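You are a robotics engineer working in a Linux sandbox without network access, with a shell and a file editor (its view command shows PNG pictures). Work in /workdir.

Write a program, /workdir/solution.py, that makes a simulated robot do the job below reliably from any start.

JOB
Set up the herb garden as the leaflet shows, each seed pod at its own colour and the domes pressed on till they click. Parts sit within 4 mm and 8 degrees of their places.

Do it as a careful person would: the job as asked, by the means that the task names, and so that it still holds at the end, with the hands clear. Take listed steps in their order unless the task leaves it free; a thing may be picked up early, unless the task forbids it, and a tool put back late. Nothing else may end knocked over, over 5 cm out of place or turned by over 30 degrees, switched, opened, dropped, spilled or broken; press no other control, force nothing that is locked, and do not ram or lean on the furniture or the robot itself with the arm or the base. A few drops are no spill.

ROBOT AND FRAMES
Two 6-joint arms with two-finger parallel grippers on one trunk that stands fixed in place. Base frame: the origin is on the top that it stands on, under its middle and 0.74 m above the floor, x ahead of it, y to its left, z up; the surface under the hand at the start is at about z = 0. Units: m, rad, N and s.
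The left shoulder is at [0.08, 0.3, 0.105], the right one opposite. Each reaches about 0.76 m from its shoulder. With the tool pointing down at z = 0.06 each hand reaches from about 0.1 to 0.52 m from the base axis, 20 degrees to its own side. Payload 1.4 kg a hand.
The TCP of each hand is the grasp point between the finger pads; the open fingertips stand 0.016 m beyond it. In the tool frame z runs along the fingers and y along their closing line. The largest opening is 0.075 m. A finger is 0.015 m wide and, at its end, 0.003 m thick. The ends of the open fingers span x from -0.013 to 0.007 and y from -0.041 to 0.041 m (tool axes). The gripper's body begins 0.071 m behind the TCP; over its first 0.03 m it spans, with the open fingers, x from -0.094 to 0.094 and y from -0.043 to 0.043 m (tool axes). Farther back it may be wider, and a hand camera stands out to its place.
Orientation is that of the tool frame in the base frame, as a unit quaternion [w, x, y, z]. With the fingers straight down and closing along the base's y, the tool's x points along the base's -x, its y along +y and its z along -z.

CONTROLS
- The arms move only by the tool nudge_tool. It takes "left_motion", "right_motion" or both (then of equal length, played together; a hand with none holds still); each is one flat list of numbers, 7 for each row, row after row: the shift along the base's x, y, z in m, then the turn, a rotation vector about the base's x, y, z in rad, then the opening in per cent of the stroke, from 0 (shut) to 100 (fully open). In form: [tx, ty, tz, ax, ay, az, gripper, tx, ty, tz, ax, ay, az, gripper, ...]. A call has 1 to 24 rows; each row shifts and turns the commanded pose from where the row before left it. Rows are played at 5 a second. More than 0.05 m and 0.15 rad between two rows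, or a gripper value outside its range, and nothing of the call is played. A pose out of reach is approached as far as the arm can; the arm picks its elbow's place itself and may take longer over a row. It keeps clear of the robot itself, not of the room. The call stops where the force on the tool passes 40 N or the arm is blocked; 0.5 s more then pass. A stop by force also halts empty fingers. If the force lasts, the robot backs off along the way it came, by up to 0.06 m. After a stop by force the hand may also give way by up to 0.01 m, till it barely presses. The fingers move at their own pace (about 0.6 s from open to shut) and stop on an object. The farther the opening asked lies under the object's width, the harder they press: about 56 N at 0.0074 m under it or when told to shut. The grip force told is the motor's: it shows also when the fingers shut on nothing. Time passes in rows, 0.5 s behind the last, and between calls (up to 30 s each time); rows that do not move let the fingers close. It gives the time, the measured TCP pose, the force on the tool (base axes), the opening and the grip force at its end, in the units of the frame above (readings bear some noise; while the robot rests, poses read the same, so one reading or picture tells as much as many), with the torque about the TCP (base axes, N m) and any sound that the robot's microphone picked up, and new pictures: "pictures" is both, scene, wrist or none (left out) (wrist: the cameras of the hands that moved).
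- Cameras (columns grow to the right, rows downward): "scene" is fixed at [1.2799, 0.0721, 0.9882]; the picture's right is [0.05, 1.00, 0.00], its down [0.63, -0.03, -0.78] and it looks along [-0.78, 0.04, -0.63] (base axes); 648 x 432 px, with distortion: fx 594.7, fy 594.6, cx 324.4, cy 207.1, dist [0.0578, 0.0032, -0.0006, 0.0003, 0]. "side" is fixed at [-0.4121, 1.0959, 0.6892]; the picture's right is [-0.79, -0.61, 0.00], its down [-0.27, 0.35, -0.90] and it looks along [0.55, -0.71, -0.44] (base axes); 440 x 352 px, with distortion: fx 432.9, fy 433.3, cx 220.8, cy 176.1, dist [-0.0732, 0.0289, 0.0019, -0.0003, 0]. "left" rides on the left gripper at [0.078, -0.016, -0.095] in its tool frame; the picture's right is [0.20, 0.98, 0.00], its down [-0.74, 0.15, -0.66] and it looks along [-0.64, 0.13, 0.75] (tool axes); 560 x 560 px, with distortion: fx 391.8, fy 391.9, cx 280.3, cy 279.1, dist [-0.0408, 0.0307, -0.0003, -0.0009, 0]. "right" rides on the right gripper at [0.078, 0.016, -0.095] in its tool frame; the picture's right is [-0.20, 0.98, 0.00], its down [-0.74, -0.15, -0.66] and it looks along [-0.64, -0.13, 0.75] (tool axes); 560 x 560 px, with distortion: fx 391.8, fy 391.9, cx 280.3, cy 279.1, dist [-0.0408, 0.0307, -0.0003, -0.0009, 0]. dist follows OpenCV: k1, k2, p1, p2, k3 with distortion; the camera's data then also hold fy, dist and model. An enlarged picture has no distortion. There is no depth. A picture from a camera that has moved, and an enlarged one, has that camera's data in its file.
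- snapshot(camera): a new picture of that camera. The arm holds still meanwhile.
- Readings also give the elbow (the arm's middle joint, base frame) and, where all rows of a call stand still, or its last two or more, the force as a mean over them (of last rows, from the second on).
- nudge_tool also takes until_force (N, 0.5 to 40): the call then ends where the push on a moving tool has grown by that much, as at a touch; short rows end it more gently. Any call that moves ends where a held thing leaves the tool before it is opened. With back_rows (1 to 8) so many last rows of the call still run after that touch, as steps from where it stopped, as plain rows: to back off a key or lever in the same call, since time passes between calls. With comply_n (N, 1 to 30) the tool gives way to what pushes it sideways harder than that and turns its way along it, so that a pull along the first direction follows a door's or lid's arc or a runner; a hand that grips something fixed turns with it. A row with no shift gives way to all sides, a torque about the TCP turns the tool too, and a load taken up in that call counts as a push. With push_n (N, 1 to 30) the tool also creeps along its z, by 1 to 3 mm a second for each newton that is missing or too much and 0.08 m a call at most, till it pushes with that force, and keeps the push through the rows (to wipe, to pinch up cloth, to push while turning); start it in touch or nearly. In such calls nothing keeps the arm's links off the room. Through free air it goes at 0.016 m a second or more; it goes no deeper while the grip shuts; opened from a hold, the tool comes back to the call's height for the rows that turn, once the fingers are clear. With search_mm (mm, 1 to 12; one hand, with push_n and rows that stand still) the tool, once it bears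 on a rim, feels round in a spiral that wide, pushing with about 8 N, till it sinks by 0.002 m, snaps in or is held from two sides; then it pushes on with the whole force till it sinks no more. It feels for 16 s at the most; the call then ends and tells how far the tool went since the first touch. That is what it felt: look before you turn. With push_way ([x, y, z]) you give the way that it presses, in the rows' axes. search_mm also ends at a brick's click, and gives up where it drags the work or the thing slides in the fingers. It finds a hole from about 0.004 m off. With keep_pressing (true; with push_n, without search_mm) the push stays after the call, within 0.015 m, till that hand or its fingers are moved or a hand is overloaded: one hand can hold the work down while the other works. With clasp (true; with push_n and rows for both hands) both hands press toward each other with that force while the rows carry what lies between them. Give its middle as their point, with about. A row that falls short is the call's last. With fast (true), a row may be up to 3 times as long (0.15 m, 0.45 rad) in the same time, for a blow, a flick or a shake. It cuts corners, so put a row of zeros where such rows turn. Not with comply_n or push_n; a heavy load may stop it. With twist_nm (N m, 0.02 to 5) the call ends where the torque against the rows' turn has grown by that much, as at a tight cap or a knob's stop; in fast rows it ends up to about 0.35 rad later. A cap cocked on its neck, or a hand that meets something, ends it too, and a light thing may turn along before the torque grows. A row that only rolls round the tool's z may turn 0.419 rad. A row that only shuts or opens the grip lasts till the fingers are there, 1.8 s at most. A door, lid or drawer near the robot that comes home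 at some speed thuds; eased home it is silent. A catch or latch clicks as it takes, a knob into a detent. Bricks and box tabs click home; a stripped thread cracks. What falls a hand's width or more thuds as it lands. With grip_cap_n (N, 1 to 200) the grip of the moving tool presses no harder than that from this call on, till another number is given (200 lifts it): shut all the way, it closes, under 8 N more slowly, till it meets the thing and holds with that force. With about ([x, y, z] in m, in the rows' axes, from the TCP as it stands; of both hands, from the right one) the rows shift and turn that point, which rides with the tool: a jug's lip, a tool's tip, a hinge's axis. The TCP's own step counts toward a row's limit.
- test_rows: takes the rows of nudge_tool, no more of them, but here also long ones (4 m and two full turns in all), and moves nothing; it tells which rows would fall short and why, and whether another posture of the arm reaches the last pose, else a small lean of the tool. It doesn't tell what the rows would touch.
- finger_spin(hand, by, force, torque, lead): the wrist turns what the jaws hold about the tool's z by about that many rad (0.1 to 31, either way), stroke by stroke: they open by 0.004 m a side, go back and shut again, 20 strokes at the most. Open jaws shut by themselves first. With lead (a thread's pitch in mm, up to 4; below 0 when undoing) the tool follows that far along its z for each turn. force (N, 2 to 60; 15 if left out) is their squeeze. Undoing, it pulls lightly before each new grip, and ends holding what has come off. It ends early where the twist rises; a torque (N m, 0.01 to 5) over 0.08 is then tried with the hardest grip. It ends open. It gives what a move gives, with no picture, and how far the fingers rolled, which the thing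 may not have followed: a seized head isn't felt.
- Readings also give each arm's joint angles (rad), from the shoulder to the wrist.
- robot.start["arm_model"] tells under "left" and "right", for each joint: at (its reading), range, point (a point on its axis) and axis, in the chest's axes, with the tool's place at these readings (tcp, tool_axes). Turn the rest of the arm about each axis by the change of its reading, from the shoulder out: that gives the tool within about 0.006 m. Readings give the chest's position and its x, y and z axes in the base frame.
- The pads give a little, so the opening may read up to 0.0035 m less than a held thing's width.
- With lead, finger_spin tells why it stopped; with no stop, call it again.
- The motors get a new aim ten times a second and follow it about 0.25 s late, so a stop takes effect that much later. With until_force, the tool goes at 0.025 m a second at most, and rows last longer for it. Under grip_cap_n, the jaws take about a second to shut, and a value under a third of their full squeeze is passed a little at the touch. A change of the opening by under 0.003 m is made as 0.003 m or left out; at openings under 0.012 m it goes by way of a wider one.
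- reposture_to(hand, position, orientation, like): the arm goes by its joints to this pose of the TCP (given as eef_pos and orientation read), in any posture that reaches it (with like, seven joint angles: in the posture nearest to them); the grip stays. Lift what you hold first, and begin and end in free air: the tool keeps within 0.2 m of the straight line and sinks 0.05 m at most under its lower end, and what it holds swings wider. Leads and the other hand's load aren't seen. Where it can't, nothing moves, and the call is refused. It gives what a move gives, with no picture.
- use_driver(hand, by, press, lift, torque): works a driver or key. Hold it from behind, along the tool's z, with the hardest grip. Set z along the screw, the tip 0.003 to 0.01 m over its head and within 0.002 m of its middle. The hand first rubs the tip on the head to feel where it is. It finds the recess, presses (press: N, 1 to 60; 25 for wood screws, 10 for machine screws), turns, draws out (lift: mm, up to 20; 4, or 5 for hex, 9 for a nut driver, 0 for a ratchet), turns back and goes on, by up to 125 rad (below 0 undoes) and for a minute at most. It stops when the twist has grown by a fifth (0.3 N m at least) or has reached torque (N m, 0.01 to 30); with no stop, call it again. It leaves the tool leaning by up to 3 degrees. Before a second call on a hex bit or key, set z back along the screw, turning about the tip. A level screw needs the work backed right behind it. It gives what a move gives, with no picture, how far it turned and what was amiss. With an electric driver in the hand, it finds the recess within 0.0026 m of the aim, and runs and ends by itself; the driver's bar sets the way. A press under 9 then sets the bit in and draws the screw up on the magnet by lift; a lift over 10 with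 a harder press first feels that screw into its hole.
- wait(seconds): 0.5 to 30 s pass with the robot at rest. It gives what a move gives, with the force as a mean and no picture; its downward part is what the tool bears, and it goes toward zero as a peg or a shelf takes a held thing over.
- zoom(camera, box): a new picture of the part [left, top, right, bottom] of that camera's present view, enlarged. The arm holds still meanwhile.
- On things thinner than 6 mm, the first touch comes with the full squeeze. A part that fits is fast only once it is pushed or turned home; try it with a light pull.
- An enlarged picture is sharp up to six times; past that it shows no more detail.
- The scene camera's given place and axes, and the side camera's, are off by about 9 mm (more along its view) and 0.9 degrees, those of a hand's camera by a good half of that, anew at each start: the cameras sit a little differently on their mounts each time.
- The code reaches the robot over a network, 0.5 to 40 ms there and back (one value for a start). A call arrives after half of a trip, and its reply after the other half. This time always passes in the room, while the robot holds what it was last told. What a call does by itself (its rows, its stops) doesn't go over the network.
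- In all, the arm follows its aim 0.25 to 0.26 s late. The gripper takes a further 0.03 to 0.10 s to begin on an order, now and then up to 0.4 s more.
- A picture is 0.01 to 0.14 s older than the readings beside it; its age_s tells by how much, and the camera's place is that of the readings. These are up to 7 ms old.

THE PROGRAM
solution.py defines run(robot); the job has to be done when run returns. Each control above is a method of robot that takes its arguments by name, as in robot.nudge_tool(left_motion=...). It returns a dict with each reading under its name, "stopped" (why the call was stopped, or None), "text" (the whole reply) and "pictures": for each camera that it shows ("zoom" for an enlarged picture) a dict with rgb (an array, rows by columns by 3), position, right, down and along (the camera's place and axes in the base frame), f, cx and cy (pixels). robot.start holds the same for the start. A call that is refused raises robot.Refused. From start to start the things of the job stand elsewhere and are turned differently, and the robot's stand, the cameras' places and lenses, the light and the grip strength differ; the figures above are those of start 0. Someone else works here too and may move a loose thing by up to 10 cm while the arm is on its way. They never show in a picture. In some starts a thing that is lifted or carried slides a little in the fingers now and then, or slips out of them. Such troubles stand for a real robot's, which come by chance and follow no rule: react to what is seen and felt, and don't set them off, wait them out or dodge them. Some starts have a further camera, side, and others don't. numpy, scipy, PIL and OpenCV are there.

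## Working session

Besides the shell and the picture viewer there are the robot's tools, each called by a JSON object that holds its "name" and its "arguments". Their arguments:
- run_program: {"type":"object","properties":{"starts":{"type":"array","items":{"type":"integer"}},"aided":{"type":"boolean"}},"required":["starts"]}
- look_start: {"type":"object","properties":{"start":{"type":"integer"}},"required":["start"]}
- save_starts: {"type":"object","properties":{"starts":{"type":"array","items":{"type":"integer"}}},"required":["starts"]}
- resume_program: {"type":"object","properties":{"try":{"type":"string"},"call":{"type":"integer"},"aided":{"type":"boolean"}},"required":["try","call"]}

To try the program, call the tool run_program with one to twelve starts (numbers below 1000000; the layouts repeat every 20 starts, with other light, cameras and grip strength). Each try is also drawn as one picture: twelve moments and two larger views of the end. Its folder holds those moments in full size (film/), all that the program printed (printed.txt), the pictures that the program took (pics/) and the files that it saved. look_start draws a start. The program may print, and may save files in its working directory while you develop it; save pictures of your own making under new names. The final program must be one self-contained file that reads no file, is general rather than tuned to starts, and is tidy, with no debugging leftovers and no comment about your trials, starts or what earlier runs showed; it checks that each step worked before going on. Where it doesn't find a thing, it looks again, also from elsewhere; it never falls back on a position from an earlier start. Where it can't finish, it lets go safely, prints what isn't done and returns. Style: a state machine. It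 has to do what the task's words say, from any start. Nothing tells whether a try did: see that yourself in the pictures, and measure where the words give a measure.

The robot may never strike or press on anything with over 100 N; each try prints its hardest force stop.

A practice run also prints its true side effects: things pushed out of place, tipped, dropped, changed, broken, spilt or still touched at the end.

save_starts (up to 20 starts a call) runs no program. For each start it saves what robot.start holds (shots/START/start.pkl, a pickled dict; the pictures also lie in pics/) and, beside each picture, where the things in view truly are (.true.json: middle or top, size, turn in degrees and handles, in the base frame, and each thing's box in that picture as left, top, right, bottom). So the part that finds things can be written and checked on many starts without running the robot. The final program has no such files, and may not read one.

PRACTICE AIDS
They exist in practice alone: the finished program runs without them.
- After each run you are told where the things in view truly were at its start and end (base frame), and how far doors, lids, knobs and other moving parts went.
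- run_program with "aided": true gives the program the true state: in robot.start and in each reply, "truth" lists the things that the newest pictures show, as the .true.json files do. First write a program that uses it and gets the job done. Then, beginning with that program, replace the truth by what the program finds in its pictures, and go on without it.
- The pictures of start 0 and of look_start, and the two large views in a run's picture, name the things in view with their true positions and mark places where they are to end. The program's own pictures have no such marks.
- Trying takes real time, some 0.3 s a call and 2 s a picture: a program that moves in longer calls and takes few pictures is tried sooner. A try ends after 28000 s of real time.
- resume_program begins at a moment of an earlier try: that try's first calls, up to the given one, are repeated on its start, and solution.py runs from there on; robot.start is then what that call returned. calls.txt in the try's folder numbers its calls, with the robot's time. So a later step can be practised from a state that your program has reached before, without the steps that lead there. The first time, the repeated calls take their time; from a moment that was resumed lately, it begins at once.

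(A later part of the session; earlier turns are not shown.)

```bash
        self.rig.withdraw(arm, raised(arm.hand.pose(), spec.depth * MM + 10 * MM - self.misfit(part)[1]))
        self.unsettle(part, 1, 1.5)
        return State.ALIGN if self.step.tries < MOST_TRIES else self.put_back()

    def release(self):
        self.rig.ease(self.arm)
        self.let_go(self.base)
        return State.CHECK

    def let_go(self, base):
        arm, part = self.arm, self.part
        arm.held = None
        part.frame.hang_on(base and base.frame)
        self.unsettle(part, 1, 1.5)
        self.rig.open_to(arm, self.plan.grip.width * MM + PLAY)
        self.rig.withdraw(arm, backed(arm.hand.pose(), STANDOFF))

    def check(self):
        step, part = self.step, self.part
        self.look()
        if not self.base:
            return State.CHOOSE
        if not self.over_seat(part) or (self.misfit(part)[1] > SEAT_HEIGHT and not self.spec.clicks):
            self.unsettle(part, 1.5, 2)
            for view in self.world.glance(self.arm, part.middle(), 0.2, RANDOM.choice((-60, 60)) * DEG, 0.1):
                self.world.observe(view, part)
                self.rig.forget(view)
        home = self.rig.clicks > self.clicks_before if self.spec.clicks else self.misfit(part)[1] < SEAT_HEIGHT
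        if home and (self.over_seat(part) or self.spec.clicks):
            step.part = part
            part.frame.pin(self.base.frame, self.seated(), spread((2, 2, 1), (2, 2, 99)))
            return State.CHOOSE
        return State.PRESS if self.over_seat(part) and self.pushes < 2 else State.CHOOSE

    def seated(self):
        """The pose in its base's frame that the part has when it sits just so."""
        return self.step.local() @ pose(rotation=rot(Z, heading(self.part.frame.link.value)))

    def press(self):
        part, clicks = self.part, self.rig.clicks
        top = np.array(self.spec.top) * MM
        self.pushes += 1
        self.arm, rotation = plan_press([self.world.room(arm) for arm in self.rig.arms], apply(part.frame.pose(), top))
        arm = self.arm

        def over(height):
            return pose(apply(part.frame.pose(), top) + height * Z, rotation) @ pose(-FINGERTIP)

        self.world.park(self.rig.other(arm))
        self.world.travel(arm, arm.joints_for(over(25 * MM)))
        self.rig.open_to(arm, 0, 10)
        self.servo(lambda: over(10 * MM), -Z, FINGERTIP, 1.5 * MM)
        self.rig.glide(arm, over(2 * MM), until_force=12)
        for force in CLICK_FORCES if self.spec.clicks else (self.spec.push + 4,):
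            self.rig.press(arm, force)
            if self.rig.clicks > clicks or np.linalg.norm((over(0) - arm.hand.pose())[:2, 3]) > 6 * MM:
                break
        self.rig.ease(arm)
        self.rig.withdraw(arm, raised(arm.hand.pose(), 25 * MM))
        self.unsettle(part, (1, 1, 3), 2)
        return State.CHECK

    def recover(self):
        arm, part, trouble = self.arm, self.part, self.trouble
        if isinstance(trouble, Slipped):
            arm = next((arm for arm in self.rig.arms if arm.held), arm)
            arm.held = None
            self.world.lose(part)
        elif isinstance(trouble, Unseen) and trouble.args[0] is arm.held:
            self.unsettle(part, 4, 6)
            return State.RELEASE if self.part.points()[:, 2].min() < 20 * MM or not self.base else self.put_back()
        self.rig.ease(arm)
        if part and part.frame.parent is arm.hand and not arm.held:
            self.let_go(None)
        elif arm.opening and not arm.held:
            self.rig.withdraw(arm, backed(arm.hand.pose(), STANDOFF / 2))
        self.world.rise(arm, max(arm.hand.pose()[2, 3] + 40 * MM, 0.2))
        if isinstance(trouble, Unseen):
            self.world.lose(trouble.args[0])
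        return State.FIND

    def finish(self):
        for arm in self.rig.arms:
            with contextlib.suppress(Trouble):
                if arm.held:
                    self.rig.glide(arm, raised(arm.hand.pose(), -arm.held.points()[:, 2].min()), until_force=8)
                    self.rig.ease(arm)
                    self.let_go(None)
            with contextlib.suppress(Trouble):
                self.world.park(arm)
        left = [step.kind for step in self.steps if step.part is None]
        print("Not done: " + ", ".join(left) if left else "The herb garden is set up.")
        return State.DONE


def run(robot):
    Job(robot).run()
E
python - <<'E'
exec(open('/workdir/dev/sub.py').read())
sub('a','import copy\n','import contextlib\nimport copy\n')
sub('a','from scipy.spatial import ConvexHull','from scipy.optimize import linear_sum_assignment\nfrom scipy.spatial import ConvexHull')
between('b','@dataclass\nclass Kind',None,'''@dataclass
class Kind:
    """What there is to know about a kind of part, in millimetres, degrees and newtons."""
    shape: Shape
    convincing: float         # the share of its outline that a good fit bears out, at the least
    grips: tuple = ()
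    squeeze: float = 0.0
    depth: float = 0.0        # how far it sinks into its seat
    hover: float = 0.0        # how high over its seat it arrives
    push: float = 0.0
    top: tuple = ()           # where a fingertip may press it home
    tumbles: tuple = ()       # rotation vectors of the attitudes in which it may lie after a fall
    headings: float = 0.0     # the turn after which it looks the same again; 0 for a round thing
    reversible: bool = False
    clicks: bool = False
    count: int = 1
    large: bool = False
    flat: bool = False        # whether it waits on a flat top rather than in a hole

    def turnable(self, turn):
        """Whether it fits its seat just as well when turned by this much."""
        return not self.headings or turn == 0 or (self.reversible and abs(np.sin(turn)) < 0.01)

    def doubt(self, attached):
        """How far it may have slid or been shifted and still be followed."""
        if self.large:
            return spread((5, 5, 2), (3, 3, 3) if attached else (0.3, 0.3, 3))
        return spread(4, (5, 5, 5 if self.headings else 0.1))

    def rests(self):
        """Its poses when it has tumbled, with its middle over the origin of a level top."""
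        turned = [exp(np.r_[0, 0, 0, tumble] * DEG) @ pose(-self.shape.extent()[0]) for tumble in self.tumbles]
        return [raised(turn, -apply(turn, self.shape.points())[:, 2].min()) for turn in turned]


KINDS = {
    **{colour + " pod": Kind(pod_shape(colour), 0.55, (Grip((0, 0, 56), 25.2),), squeeze=7, depth=48, hover=65, push=4,
                             top=(0, 0, 64), tumbles=((0, 85, 0),)) for colour in POD_COLOURS},
    "gauge": Kind(gauge_shape(), 0.5, (Grip((0, 0, 55), 24.8),), squeeze=10, depth=50.2, hover=68, push=6,
                  top=(0, 0, 69), tumbles=((0, 85, 0),)),
    "pump": Kind(pump_shape(), 0.5, (Grip((0, 0, 36), 11.8),), squeeze=20, depth=8.5, hover=85, push=8,
                 top=(0, 0, 54), tumbles=((0, 90, 0), (90, 0, 0)), headings=np.pi, flat=True),
    "pot": Kind(pot_shape(), 0.42, (Grip((0, 0, 48.5), 42),), squeeze=7, depth=42.5, hover=60, push=4,
                top=(-18, 0, 58), tumbles=((0, 74, 0), (0, 180, 0)), count=4),
    "tank": Kind(tank_shape(), 0.5, headings=2 * np.pi, large=True),
    "deck": Kind(deck_shape(), 0.5, (Grip((23, 0, 9.5), 9.8, (90, 270)),), squeeze=40, depth=9, hover=48, push=8,
                 top=(5, 0, 5), headings=2 * np.pi, large=True, flat=True),
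    "lamp": Kind(lamp_shape(), 0.5, (Grip((-45, 0, 3.5), 28.8, (0, 180)),), squeeze=40, depth=15, hover=35, push=10,
                 top=(0, 0, 34), headings=2 * np.pi, large=True, flat=True),
    "dome": Kind(dome_shape(), 0.62, (Grip((0, 0, 9), 48),), squeeze=7, depth=12, hover=40, push=5,
                 top=(0, 0, 42), tumbles=((0, 180, 0), (0, 90, 0)), clicks=True, count=4, flat=True),
    "post": Kind(post_shape(), 0.5, tuple(Grip((0, 0, height), width, azimuths) for height in (58, 77)
                                          for width, azimuths in ((24, (0, 180)), (14, (90, 270)))),
                 squeeze=25, depth=45, hover=58, push=10, top=(0, 0, 145), tumbles=((0, 90, 0), (90, 0, 0)),
                 headings=np.pi, reversible=True),
}


''')
sub('g','''            level = pose((*place[:2, 3], height), rot(Z, heading(place))) @ rest
''','''            level = pose((*place[:2, 3], height), rot(Z, heading(place))) @ rest
''')
sub('d','''if self.headings else [0.0]
''','''if self.headings else np.zeros(1)
        turns = turns - self.headings / 2
''')
sub('d','''        turns = turns - self.headings / 2
        return np.column_stack([np.repeat(grid, len(turns), 0), np.tile(turns, len(grid))])''','''        return np.column_stack([np.repeat(grid, len(turns), 0), np.tile(turns - self.headings / 2, len(grid))])''')
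E
cat > dev/log.py <<'E'
# ===== logging wrapper =====
import json
_cfg = CFG
def _hm(T): return np.r_[T[:3, 3] * 1e3, rotvec(T[:3, :3]) / DEG]
def _rep(fit, wanted=()):
    return ' '.join(f"{'' if g is fit.seen else '!'}{t.kind.split()[0]}:{s.support()[0]*100:.0f}/{s.share*10:.0f}{'' if s.support()[1] > .3 else 'c%.0f' % (s.support()[1]*100)}" for g in (fit.seen, fit.missed) for t, s in g.items() if t in wanted or not wanted)
def _draw(fit):
    im = fit.view.rgb.copy()
    for group, c in ((fit.seen, (0, 255, 0)), (fit.missed, (255, 0, 0))):
        for s in group.values():
            for u, n in zip(s.pixels, s.normals):
                t = n[::-1] * [1, -1] * 1.2; cv2.line(im, tuple(((u - t) * 16).round().astype(int)), tuple(((u + t) * 16).round().astype(int)), c, 1, cv2.LINE_AA, 4)
    return im[::-1, ::-1] if im.shape[0] == im.shape[1] else im
_out = open('log.txt', 'w', buffering=1)
_print = print
def P(*a): _print(' '.join(' '.join(map(str, a)).split()), file=_out)
def print(*a, **k): P(*a); _print(*a, **k)
class Spy2(Spy):
    def __getattr__(s, name):
        def call(**kw):
            try: r = getattr(s.r, name)(**kw)
            except s.Refused as e: P('REFUSED', name, e); raise
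            s.n += 1
            if r.get('truth'): s.__dict__['truth'] = r['truth']
            extra = [l for l in r['text'].split('\n') if l and not l.startswith(('left_', 'right_', 'time', 'chest')) and 'joints allow' not in l and 'stops so far' not in l]
            if name not in ('snapshot', 'zoom'):
                opts = {k: v for k, v in kw.items() if not k.endswith('motion')}
                a = 'left' if 'left_motion' in kw else 'right'
                if extra or r['stopped'] or opts: P('#%d' % s.n, ' '.join(f'{k[:6]}={v}' for k, v in opts.items() if k != 'push_way'), ('!! ' if extra else '') + ' '.join(extra)[:160], 'F', np.array(r[a + '_wrist_force']).round().astype(int), 'w %.1f g %.0f' % (r[a + '_width'] * 1e3, r[a + '_grip_force']), 'z %.1f' % (r[a + '_eef_pos'][2] * 1e3))
            elif r.get('heard'): P('#%d' % s.n, '!! heard', r['heard'])
            return r
        return call
_observe = World.observe
def _obs(self, view, *wanted):
    fit = _observe(self, view, *wanted); j = _job[0]; n = self.rig.robot.n; msg = ''
    try:
        if j.part and j.part in self.things and j.plan and j.step and j.step.base and wanted:
            hand = inverse(j.arm.hand.pose()) @ j.part.frame.pose() @ j.plan.tool
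            seat = inverse(j.target()) @ j.part.frame.pose()
            msg = 'hand ' + str(_hm(hand)) + (' seat ' + str(_hm(seat)) if np.hypot(*seat[:2, 3]) < .03 else '')
    except Exception as e: msg = repr(e)
    P('@%d' % n, _rep(fit, wanted), msg)
    if _cfg.get('draw'): cv2.imwrite(f'o{n:04d}.jpg', _draw(fit)[:, :, ::-1], [cv2.IMWRITE_JPEG_QUALITY, 85])
    return fit
World.observe = _obs
_adopt = World.adopt
def _ad(self, thing, parent, local, first, views, resting=None):
    r = _adopt(self, thing, parent, local, first, views, resting)
    if r and _job[0].steps[0].part:
        P('adopt', thing.kind, 'scan' if resting else 'hint', _hm(thing.frame.pose()).round())
        if _cfg.get('draw'):
            st = self.belief.state(); cv2.imwrite(f'a{self.rig.robot.n:04d}_{thing.kind[:4]}.jpg', _draw(self.fit(first, [thing]))[:, :, ::-1]); self.belief.restore(st)
    return r
World.adopt = _ad
_settle = Rig.settle
def _set(self, arm, tool, onward, point, tolerance):
    F = Rig.follow; ms = []
    def f(s, *a, **k):
        r = F(s, *a, **k); ms.append(np.linalg.norm(np.cross(apply(arm.hand.pose(), point) - apply(tool, point), onward)) * 1e3); return r
    Rig.follow = f
    try: _settle(self, arm, tool, onward, point, tolerance)
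    finally: Rig.follow = F; P('settle', np.array(ms))
Rig.settle = _set
_send = Rig.send; _mot = open('mot.txt', 'w', buffering=1)
def _sd(self, arm, commands, **o):
    q0, c0 = arm.joints, arm.command
    try: return _send(self, arm, commands, **o)
    finally: _print(json.dumps(dict(n=self.robot.n, arm=arm.name, by=' '.join(sys._getframe(k).f_code.co_name for k in (3, 4)), o=list(o), q0=q0.round(5).tolist(), c0=c0.round(5).tolist(), c=np.round(commands, 5).tolist(), q=arm.joints.round(5).tolist(), way=arm.way.tolist(), F=arm.force.tolist(), held=arm.held and arm.held.kind, stop=bool(self.reply['stopped']))), file=_mot)
Rig.send = _sd
_job = [None]
def run(robot):
    if _cfg.get('load'):
        job, state, n = pickle.load(open(_cfg['load'], 'rb')); job.rig.robot = Spy2(robot, n); state = State[state]
        for a, b in zip(job.steps, leaflet()): a.seat = b.seat
        for t in job.world.everything: t.shape = KINDS[t.kind].shape
        for a in job.rig.arms: q = a.joints; a.read(robot.start); a.command = a.command + a.joints - q
    else:
        job, state = Job(Spy2(robot)), State.SURVEY
    if _cfg.get('only'): job.steps = [s for s in job.steps if s.kind in _cfg['only']]
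    _job[0] = job; t0 = time.time()
    if 'extra' in globals() and extra(job): return
    while state is not State.DONE:
        n = job.rig.robot.n
        P(f"{state.name} n={n} t={job.rig.reply['time']:.0f} {job.step.kind if state is not State.CHOOSE else ''}", f'!! {type(job.trouble).__name__} {[a.kind for a in job.trouble.args if isinstance(a, Thing)]}' if state is State.RECOVER else '')
        if state.name in _cfg.get('save', ('CHOOSE',)):
            tr, job.trouble = job.trouble, job.trouble and type(job.trouble)(*job.trouble.args)
            pickle.dump((job, state.name, n), open(f'j{n:04d}_{state.name}.pkl', 'wb'))
        if _cfg.get('stop') and state is State.CHOOSE and sum(s.part is not None for s in job.steps) >= _cfg['stop']: state = State.FINISH
        if _cfg.get('limit') and job.step.tries >= _cfg['limit']: state = State.FINISH
        before = state; state = job.advance(state)
        if before is State.SURVEY: P(' | '.join(f"{t.kind} {np.r_[t.frame.pose()[:3, 3] * 1e3, heading(t.frame.pose()) / DEG].round().astype(int)}" for t in job.world.things))
        if state is State.REACH:
            a, b = job.part.frame.pose() @ job.plan.tool, job.plan.goal @ job.plan.tool
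            P(f"plan {job.arm.name} {'' if job.base else 'STAGE'} cost {job.plan.cost:.1f} tilt {np.arccos(-a[2,2])/DEG:.0f} az {np.arctan2(-a[1,0],-a[0,0])/DEG:.0f}>{np.arctan2(-b[1,0],-b[0,0])/DEG:.0f} {job.plan.grip.point} from {(job.origin[:3,3]*1e3).round()}")
    P('labels', job.world.label_votes.round().astype(int).tolist())
    P('real', round(time.time() - t0))
E
cat > dev/t.py <<'E'
exec(open('/workdir/dev/lib.py').read())
import fit0
P=lambda *a: pose(np.array(a)*MM)
def built(st,upto):
    job=Job(Fake(st)); w=job.world; cols=iter(['purple','pink','green','yellow'])
    for a in w.rig.arms: a.chain.joints=parking(a)
    for n,T in fit0.world(st):
        if n=='tray': continue
        if n=='pod': n=next(cols)+' pod'
        t=next(t for t in w.everything if t.kind==n and not t.found); t.found=True; t.frame.link.value=T
    for s in job.steps:
        job.step=s
        if s.label is not None: s.kind=POD_COLOURS[s.label]+' pod'
        if s.kind==upto: return job
        p=job.loose_parts()[0]; s.part=p
        if s.kind=='dome': job.free_spots.append(p.frame.pose()[:3,3])
        if s.base: p.frame.put(s.base.part.frame,s.local(),np.zeros(6))
def show(job):
    a,b=job.part.frame.pose()@job.plan.tool,job.plan.goal@job.plan.tool
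    return f"{job.arm.name[0]}{'' if job.base else ' STAGE'} c{job.plan.cost:.1f} t{np.arccos(-a[2,2])/DEG:.0f} az {np.arctan2(-a[1,0],-a[0,0])/DEG:.0f}>{np.arctan2(-b[1,0],-b[0,0])/DEG:.0f} h{job.plan.grip.point[2]}"
if __name__=='__main__':
  for st in range(20):
    out=[]
    for k in ('post','lamp'):
        job=built(st,k); t0=time.time(); r=job.choose(); out.append(show(job) if r is State.REACH else 'NONE')
        if r is State.REACH and not job.base:
            job.part.frame.link.value=job.goal; job.choose(); out.append('then '+show(job))
        out.append('%.0fs |'%(time.time()-t0))
    print(st,xyzh(job.world.tank.frame.pose()),*out)
E
timeout 550 python dev/t.py
```

```text
0 [306 151   0  -2] r STAGE c3.1 t25 az -0>-0 h77 then l c3.4 t25 az -0>-2 h77 2s | l STAGE c4.4 t0 az 89>149 h3.5 then l c4.7 t25 az -31>-2 h3.5 1s |
1 [310 176   0   1] r STAGE c3.1 t25 az -0>-0 h77 then l c3.4 t25 az -0>1 h77 2s | l STAGE c4.3 t0 az 91>121 h3.5 then l c5.3 t25 az -59>1 h3.5 1s |
2 [298 165   0  -2] r STAGE c3.1 t25 az -0>-0 h77 then l c3.4 t25 az -0>-2 h77 2s | l STAGE c4.3 t0 az 98>128 h3.5 then l c4.9 t25 az -52>-2 h3.5 1s |
3 [316 153   0  -2] r STAGE c3.1 t25 az -0>-0 h77 then l c3.4 t25 az -0>-2 h77 2s | l STAGE c4.3 t0 az 91>121 h3.5 then l c5.0 t25 az -59>-2 h3.5 1s |
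4 [340 159   0  -1] r STAGE c3.1 t25 az -0>-0 h77 then l c3.4 t25 az -0>-1 h77 2s | l STAGE c4.4 t0 az 87>147 h3.5 then l c4.6 t25 az -33>-1 h3.5 1s |
5 [306 160   0   8] r c5.8 t60 az -0>8 h77 0s | l STAGE c4.3 t0 az 93>123 h3.5 then l c5.5 t30 az -57>8 h3.5 1s |
6 [321 151   0   7] r c5.6 t55 az -0>7 h58 0s | l STAGE c4.3 t0 az 91>121 h3.5 then l c5.3 t30 az -59>7 h3.5 1s |
7 [335 160   0   0] r STAGE c3.1 t25 az -0>-0 h77 then l c3.4 t25 az -0>-0 h77 2s | l STAGE c4.3 t0 az 92>122 h3.5 then l c5.1 t25 az -58>-0 h3.5 1s |
8 [326 169   0  -9] r STAGE c3.1 t25 az -0>-0 h77 then l c3.3 t25 az -0>-9 h77 2s | l STAGE c4.4 t0 az 87>147 h3.5 then l c4.5 t25 az -33>-9 h3.5 1s |
9 [305 154   0   4] r c6.0 t60 az -0>4 h77 0s | l STAGE c4.3 t0 az 92>122 h3.5 then l c5.3 t25 az -58>4 h3.5 1s |
10 [339 151   0   3] l c6.4 t65 az -90>-87 h77 0s | l STAGE c4.4 t0 az 86>146 h3.5 then l c4.8 t30 az -34>3 h3.5 1s |
11 [333 164   0  -7] r STAGE c3.1 t25 az -0>-0 h77 then l c3.4 t25 az -0>-7 h77 2s | l STAGE c4.3 t0 az 92>122 h3.5 then l c4.8 t25 az -58>-7 h3.5 1s |
12 [311 160   0  -5] r STAGE c3.1 t25 az -0>-0 h77 then l c3.4 t25 az -0>-5 h77 2s | l STAGE c4.3 t0 az 91>121 h3.5 then l c4.8 t25 az -59>-5 h3.5 1s |
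13 [300 177   0   0] r STAGE c3.1 t25 az -0>-0 h77 then l c3.4 t25 az -0>-0 h77 2s | l STAGE c4.4 t0 az 85>145 h3.5 then l c4.7 t25 az -35>-0 h3.5 1s |
14 [332 149   0  -2] r STAGE c3.1 t25 az -0>-0 h77 then l c3.4 t25 az -0>-2 h77 2s | l STAGE c4.3 t0 az 90>120 h3.5 then l c4.9 t25 az -60>-2 h3.5 1s |
15 [298 158   0   1] r STAGE c3.1 t25 az -0>-0 h77 then l c3.4 t25 az -0>1 h77 2s | l STAGE c4.3 t0 az 90>120 h3.5 then l c5.2 t25 az -60>1 h3.5 1s |
16 [332 171   0  -3] r STAGE c3.1 t25 az -0>-0 h77 then l c3.4 t25 az -0>-3 h77 2s | l STAGE c4.3 t0 az 91>121 h3.5 then l c4.8 t25 az -59>-3 h3.5 1s |
17 [347 162   0   2] r STAGE c3.1 t25 az -0>-0 h77 then l c3.4 t25 az -0>2 h77 2s | l STAGE c4.3 t0 az 89>119 h3.5 then l c5.2 t25 az -61>2 h3.5 1s |
18 [351 160   0  -6] r STAGE c3.1 t25 az -0>-0 h77 then l c3.4 t25 az -0>-6 h77 2s | l STAGE c4.4 t0 az 87>147 h3.5 then l c4.5 t25 az -33>-6 h3.5 1s |
19 [329 156   0   1] r STAGE c3.1 t25 az -0>-0 h77 then l c3.4 t25 az -0>1 h77 2s | l STAGE c4.4 t0 az 83>143 h3.5 then l c4.8 t25 az -37>1 h3.5 1s |
```

```bash
cd /workdir; wc -l src/*.py dev/*.py; cat mk.sh; cat src/a_geometry.py src/b_shapes.py
```

```text
   165 src/a_geometry.py
   337 src/b_shapes.py
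   163 src/c_filter.py
   380 src/d_vision.py
   277 src/e_arm.py
   159 src/f_plan.py
   213 src/g_world.py
   382 src/h_job.py
     3 dev/col.py
    17 dev/ctl1.py
    11 dev/ctl2.py
    20 dev/e1.py
    16 dev/e2.py
    38 dev/e3.py
    19 dev/e4.py
     6 dev/e5.py
    18 dev/err.py
    71 dev/fing.py
    43 dev/fit0.py
    61 dev/fit1.py
    44 dev/fit2.py
    15 dev/fit3.py
    26 dev/hook.py
    26 dev/k0.py
    16 dev/k1.py
    39 dev/kin.py
    17 dev/lib.py
    96 dev/log.py
    39 dev/mod0.py
    54 dev/mot0.py
     7 dev/mot1.py
    12 dev/ortho.py
     9 dev/r1.py
    11 dev/sheet.py
     7 dev/show.py
     6 dev/sub.py
    29 dev/t.py
    18 dev/t2.py
    89 dev/vis0.py
    16 dev/x1.py
    37 dev/x2.py
  3012 total
#!/bin/bash
# usage: mk.sh 'dict(...)' [extra.py]
cd /workdir
{ cat src/*.py dev/hook.py; sed "s|^_cfg = CFG|_cfg = $1|" dev/log.py; [ -n "$2" ] && cat $2; } > solution.py
python -c "import ast;ast.parse(open('solution.py').read())"
"""Sets up the herb garden as its leaflet shows.

The parts are found and followed by fitting their outlines to the pictures. A Kalman filter keeps
their poses together with the errors of the arms and cameras. A state machine (Job) takes the parts
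in the leaflet's order, checks every step in the pictures, and repeats or looks again where needed.
"""
import contextlib
import copy
import functools
import itertools
import math
from dataclasses import dataclass
from enum import Enum, auto

import cv2
import numpy as np
from scipy.optimize import linear_sum_assignment
from scipy.spatial import ConvexHull
from scipy.spatial.transform import Rotation

MM = 0.001
DEG = np.pi / 180
X, Y, Z = np.eye(3)


# ----------------------------------------------------------------------------------------------
# Poses: 4x4 matrices. Twists: a shift and a rotation vector.

def unit(v):
    v = np.asarray(v, float)
    return v / np.maximum(np.linalg.norm(v, axis=-1, keepdims=True), 1e-12)


def skew(v):
    return np.array([[0, -v[2], v[1]], [v[2], 0, -v[0]], [-v[1], v[0], 0]])


def rot(axis, angle):
    k = skew(axis)
    return np.eye(3) + np.sin(angle) * k + (1 - np.cos(angle)) * k @ k


def rotvec(rotation):
    return Rotation.from_matrix(rotation).as_rotvec()


def pose(position=(0, 0, 0), rotation=np.eye(3)):
    result = np.eye(4)
    result[:3, :3], result[:3, 3] = rotation, position
    return result


def inverse(t):
    return pose(-t[:3, :3].T @ t[:3, 3], t[:3, :3].T)


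def apply(t, points):
    return np.asarray(points) @ t[:3, :3].T + t[:3, 3]


def raised(t, height):
    return pose(height * Z) @ t


def heading(t):
    return np.arctan2(t[1, 0] - t[0, 1], t[0, 0] + t[1, 1])


def lean(t):
    return np.arccos(np.clip(t[2, 2], -1, 1))


def screw(turn):
    angle, k = max(np.linalg.norm(turn), 1e-4), skew(turn)
    return np.eye(3) + (1 - np.cos(angle)) / angle ** 2 * k + (angle - np.sin(angle)) / angle ** 3 * k @ k


def exp(twist):
    return pose(screw(twist[3:]) @ twist[:3], Rotation.from_rotvec(twist[3:]).as_matrix())


def log(t):
    turn = rotvec(t[:3, :3])
    return np.r_[np.linalg.solve(screw(turn), t[:3, 3]), turn]


def adjoint(t):
    result = np.zeros((6, 6))
    result[:3, :3] = result[3:, 3:] = t[:3, :3]
    result[:3, 3:] = skew(t[:3, 3]) @ t[:3, :3]
    return result


def spread(shift_mm, turn_deg):
    """Standard deviations of a twist."""
    return np.r_[np.broadcast_to(shift_mm, 3) * MM, np.broadcast_to(turn_deg, 3) * DEG]


# ----------------------------------------------------------------------------------------------
# Kinematics of an arm, in the frame of its own foot. side is +1 for the left arm, -1 for the right.

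SIDES = {"left": 1, "right": -1}
SHOULDER = np.array([0.02, 0, 0.105])
UPPER_ARM, FOREARM, WRIST = 0.264, np.array([0.245, 0, 0.06]), 0.074
TOOL = np.array([0.044, 0, 0.1663])
DOWN = np.diag([-1.0, 1, -1])
JOINTS_LOW = np.array([-2.583, -1.536, 0.49, -1.536, 0.035, -2.059])
JOINTS_HIGH = np.array([3.019, 2.059, 2.52, 1.536, 3.107, 2.059])


def foot(side):
    return pose((0.06, 0.3 * side, 0))


def forward(side, q):
    """The tool's pose, a point on each joint's axis, and the axes."""
    swing = rot(Z, -side * q[0])
    shoulder = swing @ SHOULDER
    elbow = shoulder + swing @ rot(Y, q[1]) @ Z * UPPER_ARM
    wrist = elbow + swing @ rot(Y, q[1] + q[2] - np.pi / 2) @ FOREARM
    pitch = swing @ rot(Y, q[1] + q[2] + q[3] - np.pi)
    knuckle = wrist - pitch @ Z * WRIST
    tool = pitch @ rot(X, side * (q[4] - np.pi / 2)) @ rot(Z, side * q[5]) @ DOWN
    points = np.array([np.zeros(3), shoulder, elbow, wrist, knuckle, knuckle])
    axes = np.array([-side * Z, swing @ Y, swing @ Y, swing @ Y, side * pitch @ X, -side * tool @ Z])
    return pose(knuckle + tool @ TOOL, tool), points, axes


def joint_twists(side, q):
    _, points, axes = forward(side, q)
    return np.hstack([np.cross(points, axes), axes]).T


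def tool_slopes(side, q):
    """How the tool's position changes with each joint."""
    return (adjoint(pose(-forward(side, q)[0][:3, 3])) @ joint_twists(side, q))[:3]


def backward(side, tool):
    """The joint angles for a pose of the tool, or None if it is too far."""
    knuckle = tool[:3, 3] - tool[:3, :3] @ TOOL
    swing = np.arctan2(knuckle[1], knuckle[0])
    m = rot(Z, -swing) @ tool[:3, :3] @ DOWN
    pitch = np.arctan2(m[0, 2], m[2, 2])
    out = np.hypot(*knuckle[:2]) - SHOULDER[0] + WRIST * np.sin(pitch)
    up = knuckle[2] - SHOULDER[2] + WRIST * np.cos(pitch)
    a, b, d = UPPER_ARM, np.linalg.norm(FOREARM), np.hypot(out, up)
    if not 0.05 < d < a + b:
        return None
    shoulder = np.arctan2(out, up) - np.arccos((a * a + d * d - b * b) / (2 * a * d))
    elbow = np.pi - np.arccos((a * a + b * b - d * d) / (2 * a * b)) + np.arctan2(FOREARM[2], FOREARM[0])
    return np.array([-side * swing, shoulder, elbow, pitch + np.pi - shoulder - elbow,
                     np.pi / 2 - side * np.arcsin(m[1, 2]), side * np.arctan2(m[1, 0], m[1, 1])])


def margin(q):
    """How far the joints stay from their limits."""
    return -1.0 if q is None else min((q - JOINTS_LOW).min(), (JOINTS_HIGH - q).min())


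def pointing(azimuth, tilt):
    """The tool's rotation with the fingers tilted from straight down toward an azimuth."""
    return rot(Z, azimuth) @ rot(Y, -tilt) @ DOWN


# ----------------------------------------------------------------------------------------------
# Shapes, in millimetres: x runs from front to back, y along the garden, z up from the underside.

POD_COLOURS = ("green", "purple", "yellow", "pink")
POT_HOLES = [(-16, y) for y in (96, 32, -32, -96)]
GAUGE_HOLE, CRADLE, SOCKET = (31, -85), (28.5, 64.2), (71.6, 0)
LABEL_X = -46.6


class Shape:
    """The edges that pictures show of a thing, spots of known colour, and convex solids."""

    def __init__(self, clear=False):
        self.clear = clear
        self.edges = np.zeros((0, 15))    # centre, tangent, both faces' normals, rounding, two weights
        self.flanks = np.zeros((0, 8))    # axis x, y, radius, z, normal r, z, side, weight
        self.spots = np.zeros((0, 6))     # point, normal
        self.colours = []
        self.solids = []                  # each a list of planes

    def edge(self, points, tangents, a, b, rounding, weight, crease):
        """weight counts where the edge is an outline, crease times as much where both faces show."""
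        count = len(points)
        tangents, a, b = (np.broadcast_to(v, (count, 3)) for v in (tangents, a, b))
        centres = points - rounding * (a + b) / (1 + a[0] @ b[0])
        extras = np.tile([rounding * MM, weight, weight * crease], (count, 1))
        self.edges = np.vstack([self.edges, np.hstack([centres * MM, tangents, a, b, extras])])

    def line(self, p, q, count, a=Z, b=None, rounding=0.0, weight=1.0, crease=1.0):
        p, q = np.array(p, float), np.array(q, float)
        points = p + (q - p) * (np.arange(count)[:, None] + 0.5) / count
        self.edge(points, unit(q - p), unit(a), unit(a if b is None else b), rounding, weight, crease)

    def frame(self, corners, counts, normal=Z, weight=1.0):
        for p, q, count in zip(corners, corners[1:] + corners[:1], counts * 2):
            self.line(p, q, count, normal, weight=weight)

    def rectangle(self, at, half, z, counts, weight=1.0):
        signs = ((1, 1), (-1, 1), (-1, -1), (1, -1))
        self.frame([(at[0] + i * half[0], at[1] + j * half[1], z) for i, j in signs], counts, Z, weight)

    def ring(self, radius, z, count, at=(0, 0), a=(0, 1), b=None, weight=1.0, crease=1.0):
        """a and b are the faces' normals as (outward, upward)."""
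        angles = np.arange(count) * 2 * np.pi / count
        out = np.column_stack([np.cos(angles), np.sin(angles), np.zeros(count)])
        a, b = (out * n[0] + Z * n[1] for n in (unit(a), unit(a if b is None else b)))
        self.edge(out * radius + [*at, z], np.cross(Z, out), a, b, 0.0, weight, crease)

    def spot(self, colour, points, normal=Z):
        points = np.array(points, float)
        self.spots = np.vstack([self.spots, np.hstack([points * MM, np.broadcast_to(normal, points.shape)])])
        self.colours += [colour] * len(points)

    def band(self, colour, radius, z, at=(0, 0), on_top=False):
        out = np.array([rot(Z, k * np.pi / 3) @ X for k in range(6)])
        self.spot(colour, out * radius + [*at, z], Z if on_top else out)

    def solid(self, points):
        planes = ConvexHull(np.array(points, float) * MM).equations
        self.solids.append(np.unique(planes.round(7), axis=0))

    def block(self, low, high):
        self.solid(list(itertools.product(*zip(low, high))))

    def cone(self, r0, z0, r1, z1, at=(0, 0)):
        self.solid([rot(Z, k * np.pi / 6) @ X * r + [*at, z] for k in range(12) for r, z in ((r0, z0), (r1, z1))])

    def box(self, low, high, counts, rounding=0.0, corner=None, crease=0.5, foot=True):
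        """The edges of a box; corner is the rounding of the upright ones."""
        ends, corner = np.array([low, high], float), rounding if corner is None else corner
        for i, u, v in itertools.product(range(3), (0, 1), (0, 1)):
            j, k = (i + 1) % 3, (i + 2) % 3
            p, inset = np.zeros(3), rounding if i == 2 else corner
            p[i], p[j], p[k] = ends[0, i] + inset, ends[u, j], ends[v, k]
            q = p.copy()
            q[i] = ends[1, i] - inset
            if counts[i] and (i == 2 or foot or p[2] > low[2]):
                self.line(p, q, counts[i], np.eye(3)[j] * (2 * u - 1), np.eye(3)[k] * (2 * v - 1),
                          corner if i == 2 else rounding, crease=crease)

    def lathe(self, profile, count, at=(0, 0)):
        """A round thing from rows of radius, height and the weight of the ring there."""
        profile = np.array(profile, float)
        steps = np.diff(profile[:, :2], axis=0)
        normals = unit(steps[:, ::-1] * [1, -1])
        for (r, z, weight), a, b in zip(profile[1:-1], normals, normals[1:]):
            if weight:
                self.ring(r, z, count, at, a, b, weight)
        for start, step, normal in zip(profile, steps, normals):
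            samples = round(np.linalg.norm(step) / 5) if normal[0] > 0.2 else 0
            for k, side in itertools.product(range(samples), (1, -1)):
                place = np.r_[at, start[:2] + step * (k + 0.5) / samples] * MM
                self.flanks = np.vstack([self.flanks, [*place, *normal, side, 1.0]])

    def outline(self, eye):
        """Points, tangents and weights of the edges as seen from an eye, or from each of many."""
        eye = eye[..., None, :]
        centre, tangent, a, b = (self.edges[:, k:k + 3] for k in (0, 3, 6, 9))
        sight, between = unit(eye - centre), unit(a + b)
        sees_a, sees_b = (sight * a).sum(-1) > 0.03, (sight * b).sum(-1) > 0.03
        grazing = unit(np.cross(tangent, sight))
        grazing *= np.sign((grazing * between).sum(-1, keepdims=True))
        points = centre + self.edges[:, 12:13] * np.where((sees_a & sees_b)[..., None], between, grazing)
        weights = np.where(sees_a & sees_b, self.edges[:, 14], (sees_a | sees_b) * self.edges[:, 13])
        x, y, r, z, out, up, side, weight = self.flanks.T
        dx, dy = eye[..., 0] - x, eye[..., 1] - y
        cosine = (r - up * (eye[..., 2] - z) / out) / np.maximum(np.hypot(dx, dy), 1e-9)
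        angle = np.arctan2(dy, dx) + side * np.arccos(np.clip(cosine, -1, 1))
        c, s, zero = np.cos(angle), np.sin(angle), 0 * angle
        return (np.concatenate([points, np.stack([x + r * c, y + r * s, z + zero], -1)], -2),
                np.concatenate([tangent + 0 * points, np.stack([-up * c, -up * s, out + zero], -1)], -2),
                np.concatenate([weights, weight * (np.abs(cosine) < 1)], -1))

    def facing(self, eye):
        return (unit(eye[..., None, :] - self.spots[:, :3]) * self.spots[:, 3:]).sum(-1) > 0.3

    def thinned(self, count):
        """The same shape with about so many of its edge points."""
        every = max(1, round((len(self.edges) + len(self.flanks)) / count))
        result = copy.copy(self)
        result.edges, result.flanks = self.edges[::every], self.flanks[::1 if every < 3 else 3]
        return result

    def points(self):
        return self.outline(X + Y)[0]

    def extent(self):
        """The middle of the shape and the radius that holds it."""
        points = self.points()
        middle = (points.min(0) + points.max(0)) / 2
        return middle, np.linalg.norm(points - middle, axis=1).max()


def tank_shape():
    s = Shape()
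    w, length, rim = 57.5, 133.2, 76
    s.box((-w, -length, 0), (w, length, rim), (14, 30, 8), corner=7, crease=0)
    for g in (1, -1):
        s.block((g * w, -length + 3, 0), (g * (w - 3), length - 3, rim))
        s.block((-w + 3, g * length, 0), (w - 3, g * (length - 3), rim))
        s.line((g * (w - 2.9), 8 - length, rim), (g * (w - 2.9), length - 8, rim), 20, Z, -g * X, crease=0)
        s.line((8 - w, g * (length - 2.9), rim), (w - 8, g * (length - 2.9), rim), 10, Z, -g * Y, crease=0)
        s.spot("white", [(g * w, y, z) for y in (-110, 110) for z in (20, 58)], g * X)
        s.spot("white", [(x, g * length, z) for x in (-35, 35) for z in (20, 58)], g * Y)
        s.spot("white", [(g * (w - 3), y, 60) for y in (-110, 110)], -g * X)
        s.spot("not white", [(g * (w + 22), y, 0) for y in (-110, -60, 60, 110)], unit(g * X + 0.4 * Z))
        s.spot("not white", [(x, g * (length + 22), 0) for x in (-35, 35)], unit(g * Y + 0.4 * Z))
    low, high = (SOCKET[0] - 14.1, -20.2, 0), (SOCKET[0] + 14.1, 20.2, 105)
    s.box(low, high, (6, 8, 14), 1, 3, crease=0.2)
    s.block(low, high)
    s.rectangle(SOCKET, (8.7, 13.7), 105, (5, 7))
    s.spot("white", [(high[0], 0, z) for z in (30, 60, 90)], X)
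    s.spot("white", [(low[0], y, 92) for y in (-10, 10)], -X)
    s.frame([(-w, 54.8, 27.5), (-w, -54.8, 27.5), (-w, -54.8, 50.9), (-w, 54.8, 50.9)], (14, 4), -X)
    s.spot("black", [(-w, y, 44) for y in (-48, -17, 17, 48)], -X)
    s.rectangle(CRADLE, (19, 25), 15, (6, 8), 0.4)
    return s


def deck_shape():
    s = Shape()
    s.box((-53, -128.5, 0), (53, 128.5, 5), (12, 26, 0), corner=2)
    s.block((-53, -128.5, 0), (53, 128.5, 5))
    for x, y in POT_HOLES:
        s.ring(17.7, 5, 20, (x, y))
        s.rectangle((LABEL_X, y), (4.8, 18.2), 5, (2, 6))
        s.spot("label", [(LABEL_X, y + d, 5) for d in (-10, 0, 10)])
        s.spot("slate", [(44, y, 5), (10, y + 16, 5)])
    s.ring(8.1, 5, 12, GAUGE_HOLE)
    s.box((18.1, -21.6, 5), (27.9, 21.6, 28), (1, 6, 4), 2, crease=0.3, foot=False)
    s.block((18.1, -21.6, 5), (27.9, 21.6, 28))
    return s


def lamp_shape():
    s = Shape()
    for low, high, counts, rounding, crease in (((-13.1, -18.2, 0), (13.1, 18.2, 34), (6, 8, 6), 1, 0.3),
                                                ((-67, -14.4, 0), (-13, 14.4, 16), (10, 0, 0), 2, 0.2),
                                                ((-112, -118, 0), (-66, 118, 16), (8, 32, 2), 3, 0)):
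        s.box(low, high, counts, rounding, 3, crease)
        s.block(low, high)
    s.spot("white", [(x, y, 16) for x in (-106, -72) for y in (-108, -65, -20, 20, 65, 108)])
    s.spot("white", [(-55, 0, 16), (-40, 0, 16), (-25, 0, 16), (0, 10, 34), (0, -10, 34)])
    s.spot("not white", [(x, y, 0) for x in (-140, -38) for y in (-100, -50, 50, 100)])
    return s


def pump_shape():
    s = Shape()
    s.box((-15, -20, 0), (15, 20, 27.5), (7, 9, 6), 1)
    s.block((-15, -20, 0), (15, 20, 27.5))
    s.lathe([(0, 27.5, 0), (5.9, 27.5, 1), (5.9, 54, 1), (0, 54, 0)], 12)
    s.cone(5.9, 27.5, 5.9, 54)
    s.band("blue", 5.9, 44)
    s.band("blue", 2.5, 54, on_top=True)
    s.spot("black", [(x, y, 27.5) for x in (-10, 10) for y in (-15, 15)])
    for g in (1, -1):
        s.spot("black", [(g * 15, y, 6) for y in (-14, 14)], g * X)
        s.spot("black", [(x, g * 20, 12) for x in (-9, 9)], g * Y)
    return s


def gauge_shape():
    s = Shape()
    s.lathe([(0, 0, 0), (7.8, 0, 1), (7.8, 50.2, 0), (12.4, 50.2, 1), (12.4, 65.9, 0), (10.2, 69, 1), (0, 69, 0)], 20)
    s.cone(7.8, 0, 7.8, 50.2)
    s.cone(12.4, 50.2, 12.4, 67)
    s.band("blue", 12.4, 58)
    s.band("blue", 7, 69, on_top=True)
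    return s


def pot_shape():
    s = Shape()
    s.lathe([(0, 0, 0), (11.7, 0, 1), (17.2, 42.5, 0), (23.8, 42.5, 1), (23.8, 44, 0.5), (21, 44, 0.4),
             (21, 57.1, 0.6), (20.1, 58, 0), (15, 58, 0.5), (12.9, 56, 0.7), (12.9, 50, 0)], 28)
    s.cone(11.7, 0, 17.2, 42.5)
    s.cone(23.8, 42.2, 23.8, 44)
    s.cone(21, 44, 21, 56)
    s.band("black", 18, 58, on_top=True)
    s.band("black", 21, 51)
    return s


def pod_shape(colour):
    s = Shape()
    s.lathe([(0, 0, 0), (8.5, 0, 1), (12.6, 45.5, 1), (12.6, 64, 1), (0, 64, 0)], 22)
    s.ring(4.5, 64, 10)
    s.cone(8.5, 0, 12.6, 45.5)
    s.cone(12.6, 45.5, 12.6, 64)
    s.band(colour, 12.6, 57)
    s.band(colour, 8.5, 64, on_top=True)
    return s


def dome_shape():
    s = Shape(clear=True)
    s.lathe([(0, 0, 0), (24, 0, 1), (24, 26.9, 0), (20.8, 37, 0), (12.3, 41, 0), (0, 42, 0)], 32)
    s.ring(20.9, 1.6, 32, a=(0, 1), b=(-1, 0))
    s.cone(24, 0, 24, 27)
    s.cone(24, 27, 17, 41)
    return s


def post_shape():
    s = Shape()
    s.box((-7, -12, 0), (7, 12, 145), (4, 6, 16), 1)
    s.block((-7, -12, 0), (7, 12, 145))
    return s


def gripper_shape(width):
    """The fingers as their own camera sees them, and the solids of the hand, in tool axes."""
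    s = Shape()
    for g in (1, -1):
        def at(x, y, z):
            return np.array([x, g * (width / MM / 2 + y), z])
        tip, tip_out, knee = at(5.95, 0, 16.9), at(5.95, 3.25, 16.9), at(-7.4, 0, 14.3)
        far, near, bend, root = at(-72, 3.3, -60), at(7.2, 2.3, -40), at(6.85, 7.5, -11.4), at(7, 22.9, -48.9)
        s.line(knee, far, 24, -g * Y, (-0.8, 0, 0.6))
        s.line(tip, near, 16, -g * Y, (1, 0, 0.1), crease=0.3)
        s.line(tip_out, bend, 10, (1, 0, 0.1))
        s.line(bend, root, 20, (1, 0, 0.1))
        s.line(tip, tip_out, 3, (1, 0, 0.1), weight=2)
        s.line(tip + (knee - tip) * 0.4, knee, 5, -g * Y, (-0.6, 0, 0.8))
        s.solid([tip, tip_out, knee, knee + g * 3 * Y, bend, at(7, 0, -11), at(-30, 1, -11), at(-30, 7.5, -11)])
        s.solid([bend, at(7, 0, -11), at(-30, 1, -11), at(-30, 7.5, -11), far, root, at(7, 2, -60), at(-72, 30, -60)])
    s.block((-90, -width / MM / 2 - 40, -90), (14, width / MM / 2 + 40, -50))
    s.block((-85, -40, -260), (-5, 40, -90))
    return s


@dataclass
class Grip:
    point: tuple                                  # of the part: between the pads, level with the fingertips
    width: float
    azimuths: tuple = tuple(range(0, 360, 15))    # in the part's frame, toward which the fingers may tilt


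@dataclass
class Kind:
    """What there is to know about a kind of part, in millimetres, degrees and newtons."""
    shape: Shape
    convincing: float         # the share of its outline that a good fit bears out, at the least
    grips: tuple = ()
    squeeze: float = 0.0
    depth: float = 0.0        # how far it sinks into its seat
    hover: float = 0.0        # how high over its seat it arrives
    push: float = 0.0
    top: tuple = ()           # where a fingertip may press it home
    tumbles: tuple = ()       # rotation vectors of the attitudes in which it may lie after a fall
    headings: float = 0.0     # the turn after which it looks the same again; 0 for a round thing
    reversible: bool = False
    clicks: bool = False
    count: int = 1
    large: bool = False
    flat: bool = False        # whether it waits on a flat top rather than in a hole

    def turnable(self, turn):
        """Whether it fits its seat just as well when turned by this much."""
        return not self.headings or turn == 0 or (self.reversible and abs(np.sin(turn)) < 0.01)

    def doubt(self, attached):
        """How far it may have slid or been shifted and still be followed."""
        if self.large:
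            return spread((5, 5, 2), (3, 3, 3) if attached else (0.3, 0.3, 3))
        return spread(4, (5, 5, 5 if self.headings else 0.1))

    def rests(self):
        """Its poses when it has tumbled, with its middle over the origin of a level top."""
        turned = [exp(np.r_[0, 0, 0, tumble] * DEG) @ pose(-self.shape.extent()[0]) for tumble in self.tumbles]
        return [raised(turn, -apply(turn, self.shape.points())[:, 2].min()) for turn in turned]


KINDS = {
    **{colour + " pod": Kind(pod_shape(colour), 0.55, (Grip((0, 0, 56), 25.2),), squeeze=7, depth=48, hover=65, push=4,
                             top=(0, 0, 64), tumbles=((0, 85, 0),)) for colour in POD_COLOURS},
    "gauge": Kind(gauge_shape(), 0.5, (Grip((0, 0, 55), 24.8),), squeeze=10, depth=50.2, hover=68, push=6,
                  top=(0, 0, 69), tumbles=((0, 85, 0),)),
    "pump": Kind(pump_shape(), 0.5, (Grip((0, 0, 36), 11.8),), squeeze=20, depth=8.5, hover=85, push=8,
                 top=(0, 0, 54), tumbles=((0, 90, 0), (90, 0, 0)), headings=np.pi, flat=True),
    "pot": Kind(pot_shape(), 0.42, (Grip((0, 0, 48.5), 42),), squeeze=7, depth=42.5, hover=60, push=4,
                top=(-18, 0, 58), tumbles=((0, 74, 0), (0, 180, 0)), count=4),
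    "tank": Kind(tank_shape(), 0.5, headings=2 * np.pi, large=True),
    "deck": Kind(deck_shape(), 0.5, (Grip((23, 0, 9.5), 9.8, (90, 270)),), squeeze=40, depth=9, hover=48, push=8,
                 top=(5, 0, 5), headings=2 * np.pi, large=True, flat=True),
    "lamp": Kind(lamp_shape(), 0.5, (Grip((-45, 0, 3.5), 28.8, (0, 180)),), squeeze=40, depth=15, hover=35, push=10,
                 top=(0, 0, 34), headings=2 * np.pi, large=True, flat=True),
    "dome": Kind(dome_shape(), 0.62, (Grip((0, 0, 9), 48),), squeeze=7, depth=12, hover=40, push=5,
                 top=(0, 0, 42), tumbles=((0, 180, 0), (0, 90, 0)), clicks=True, count=4, flat=True),
    "post": Kind(post_shape(), 0.5, tuple(Grip((0, 0, height), width, azimuths) for height in (58, 77)
                                          for width, azimuths in ((24, (0, 180)), (14, (90, 270)))),
                 squeeze=25, depth=45, hover=58, push=10, top=(0, 0, 145), tumbles=((0, 90, 0), (90, 0, 0)),
                 headings=np.pi, reversible=True),
}
```

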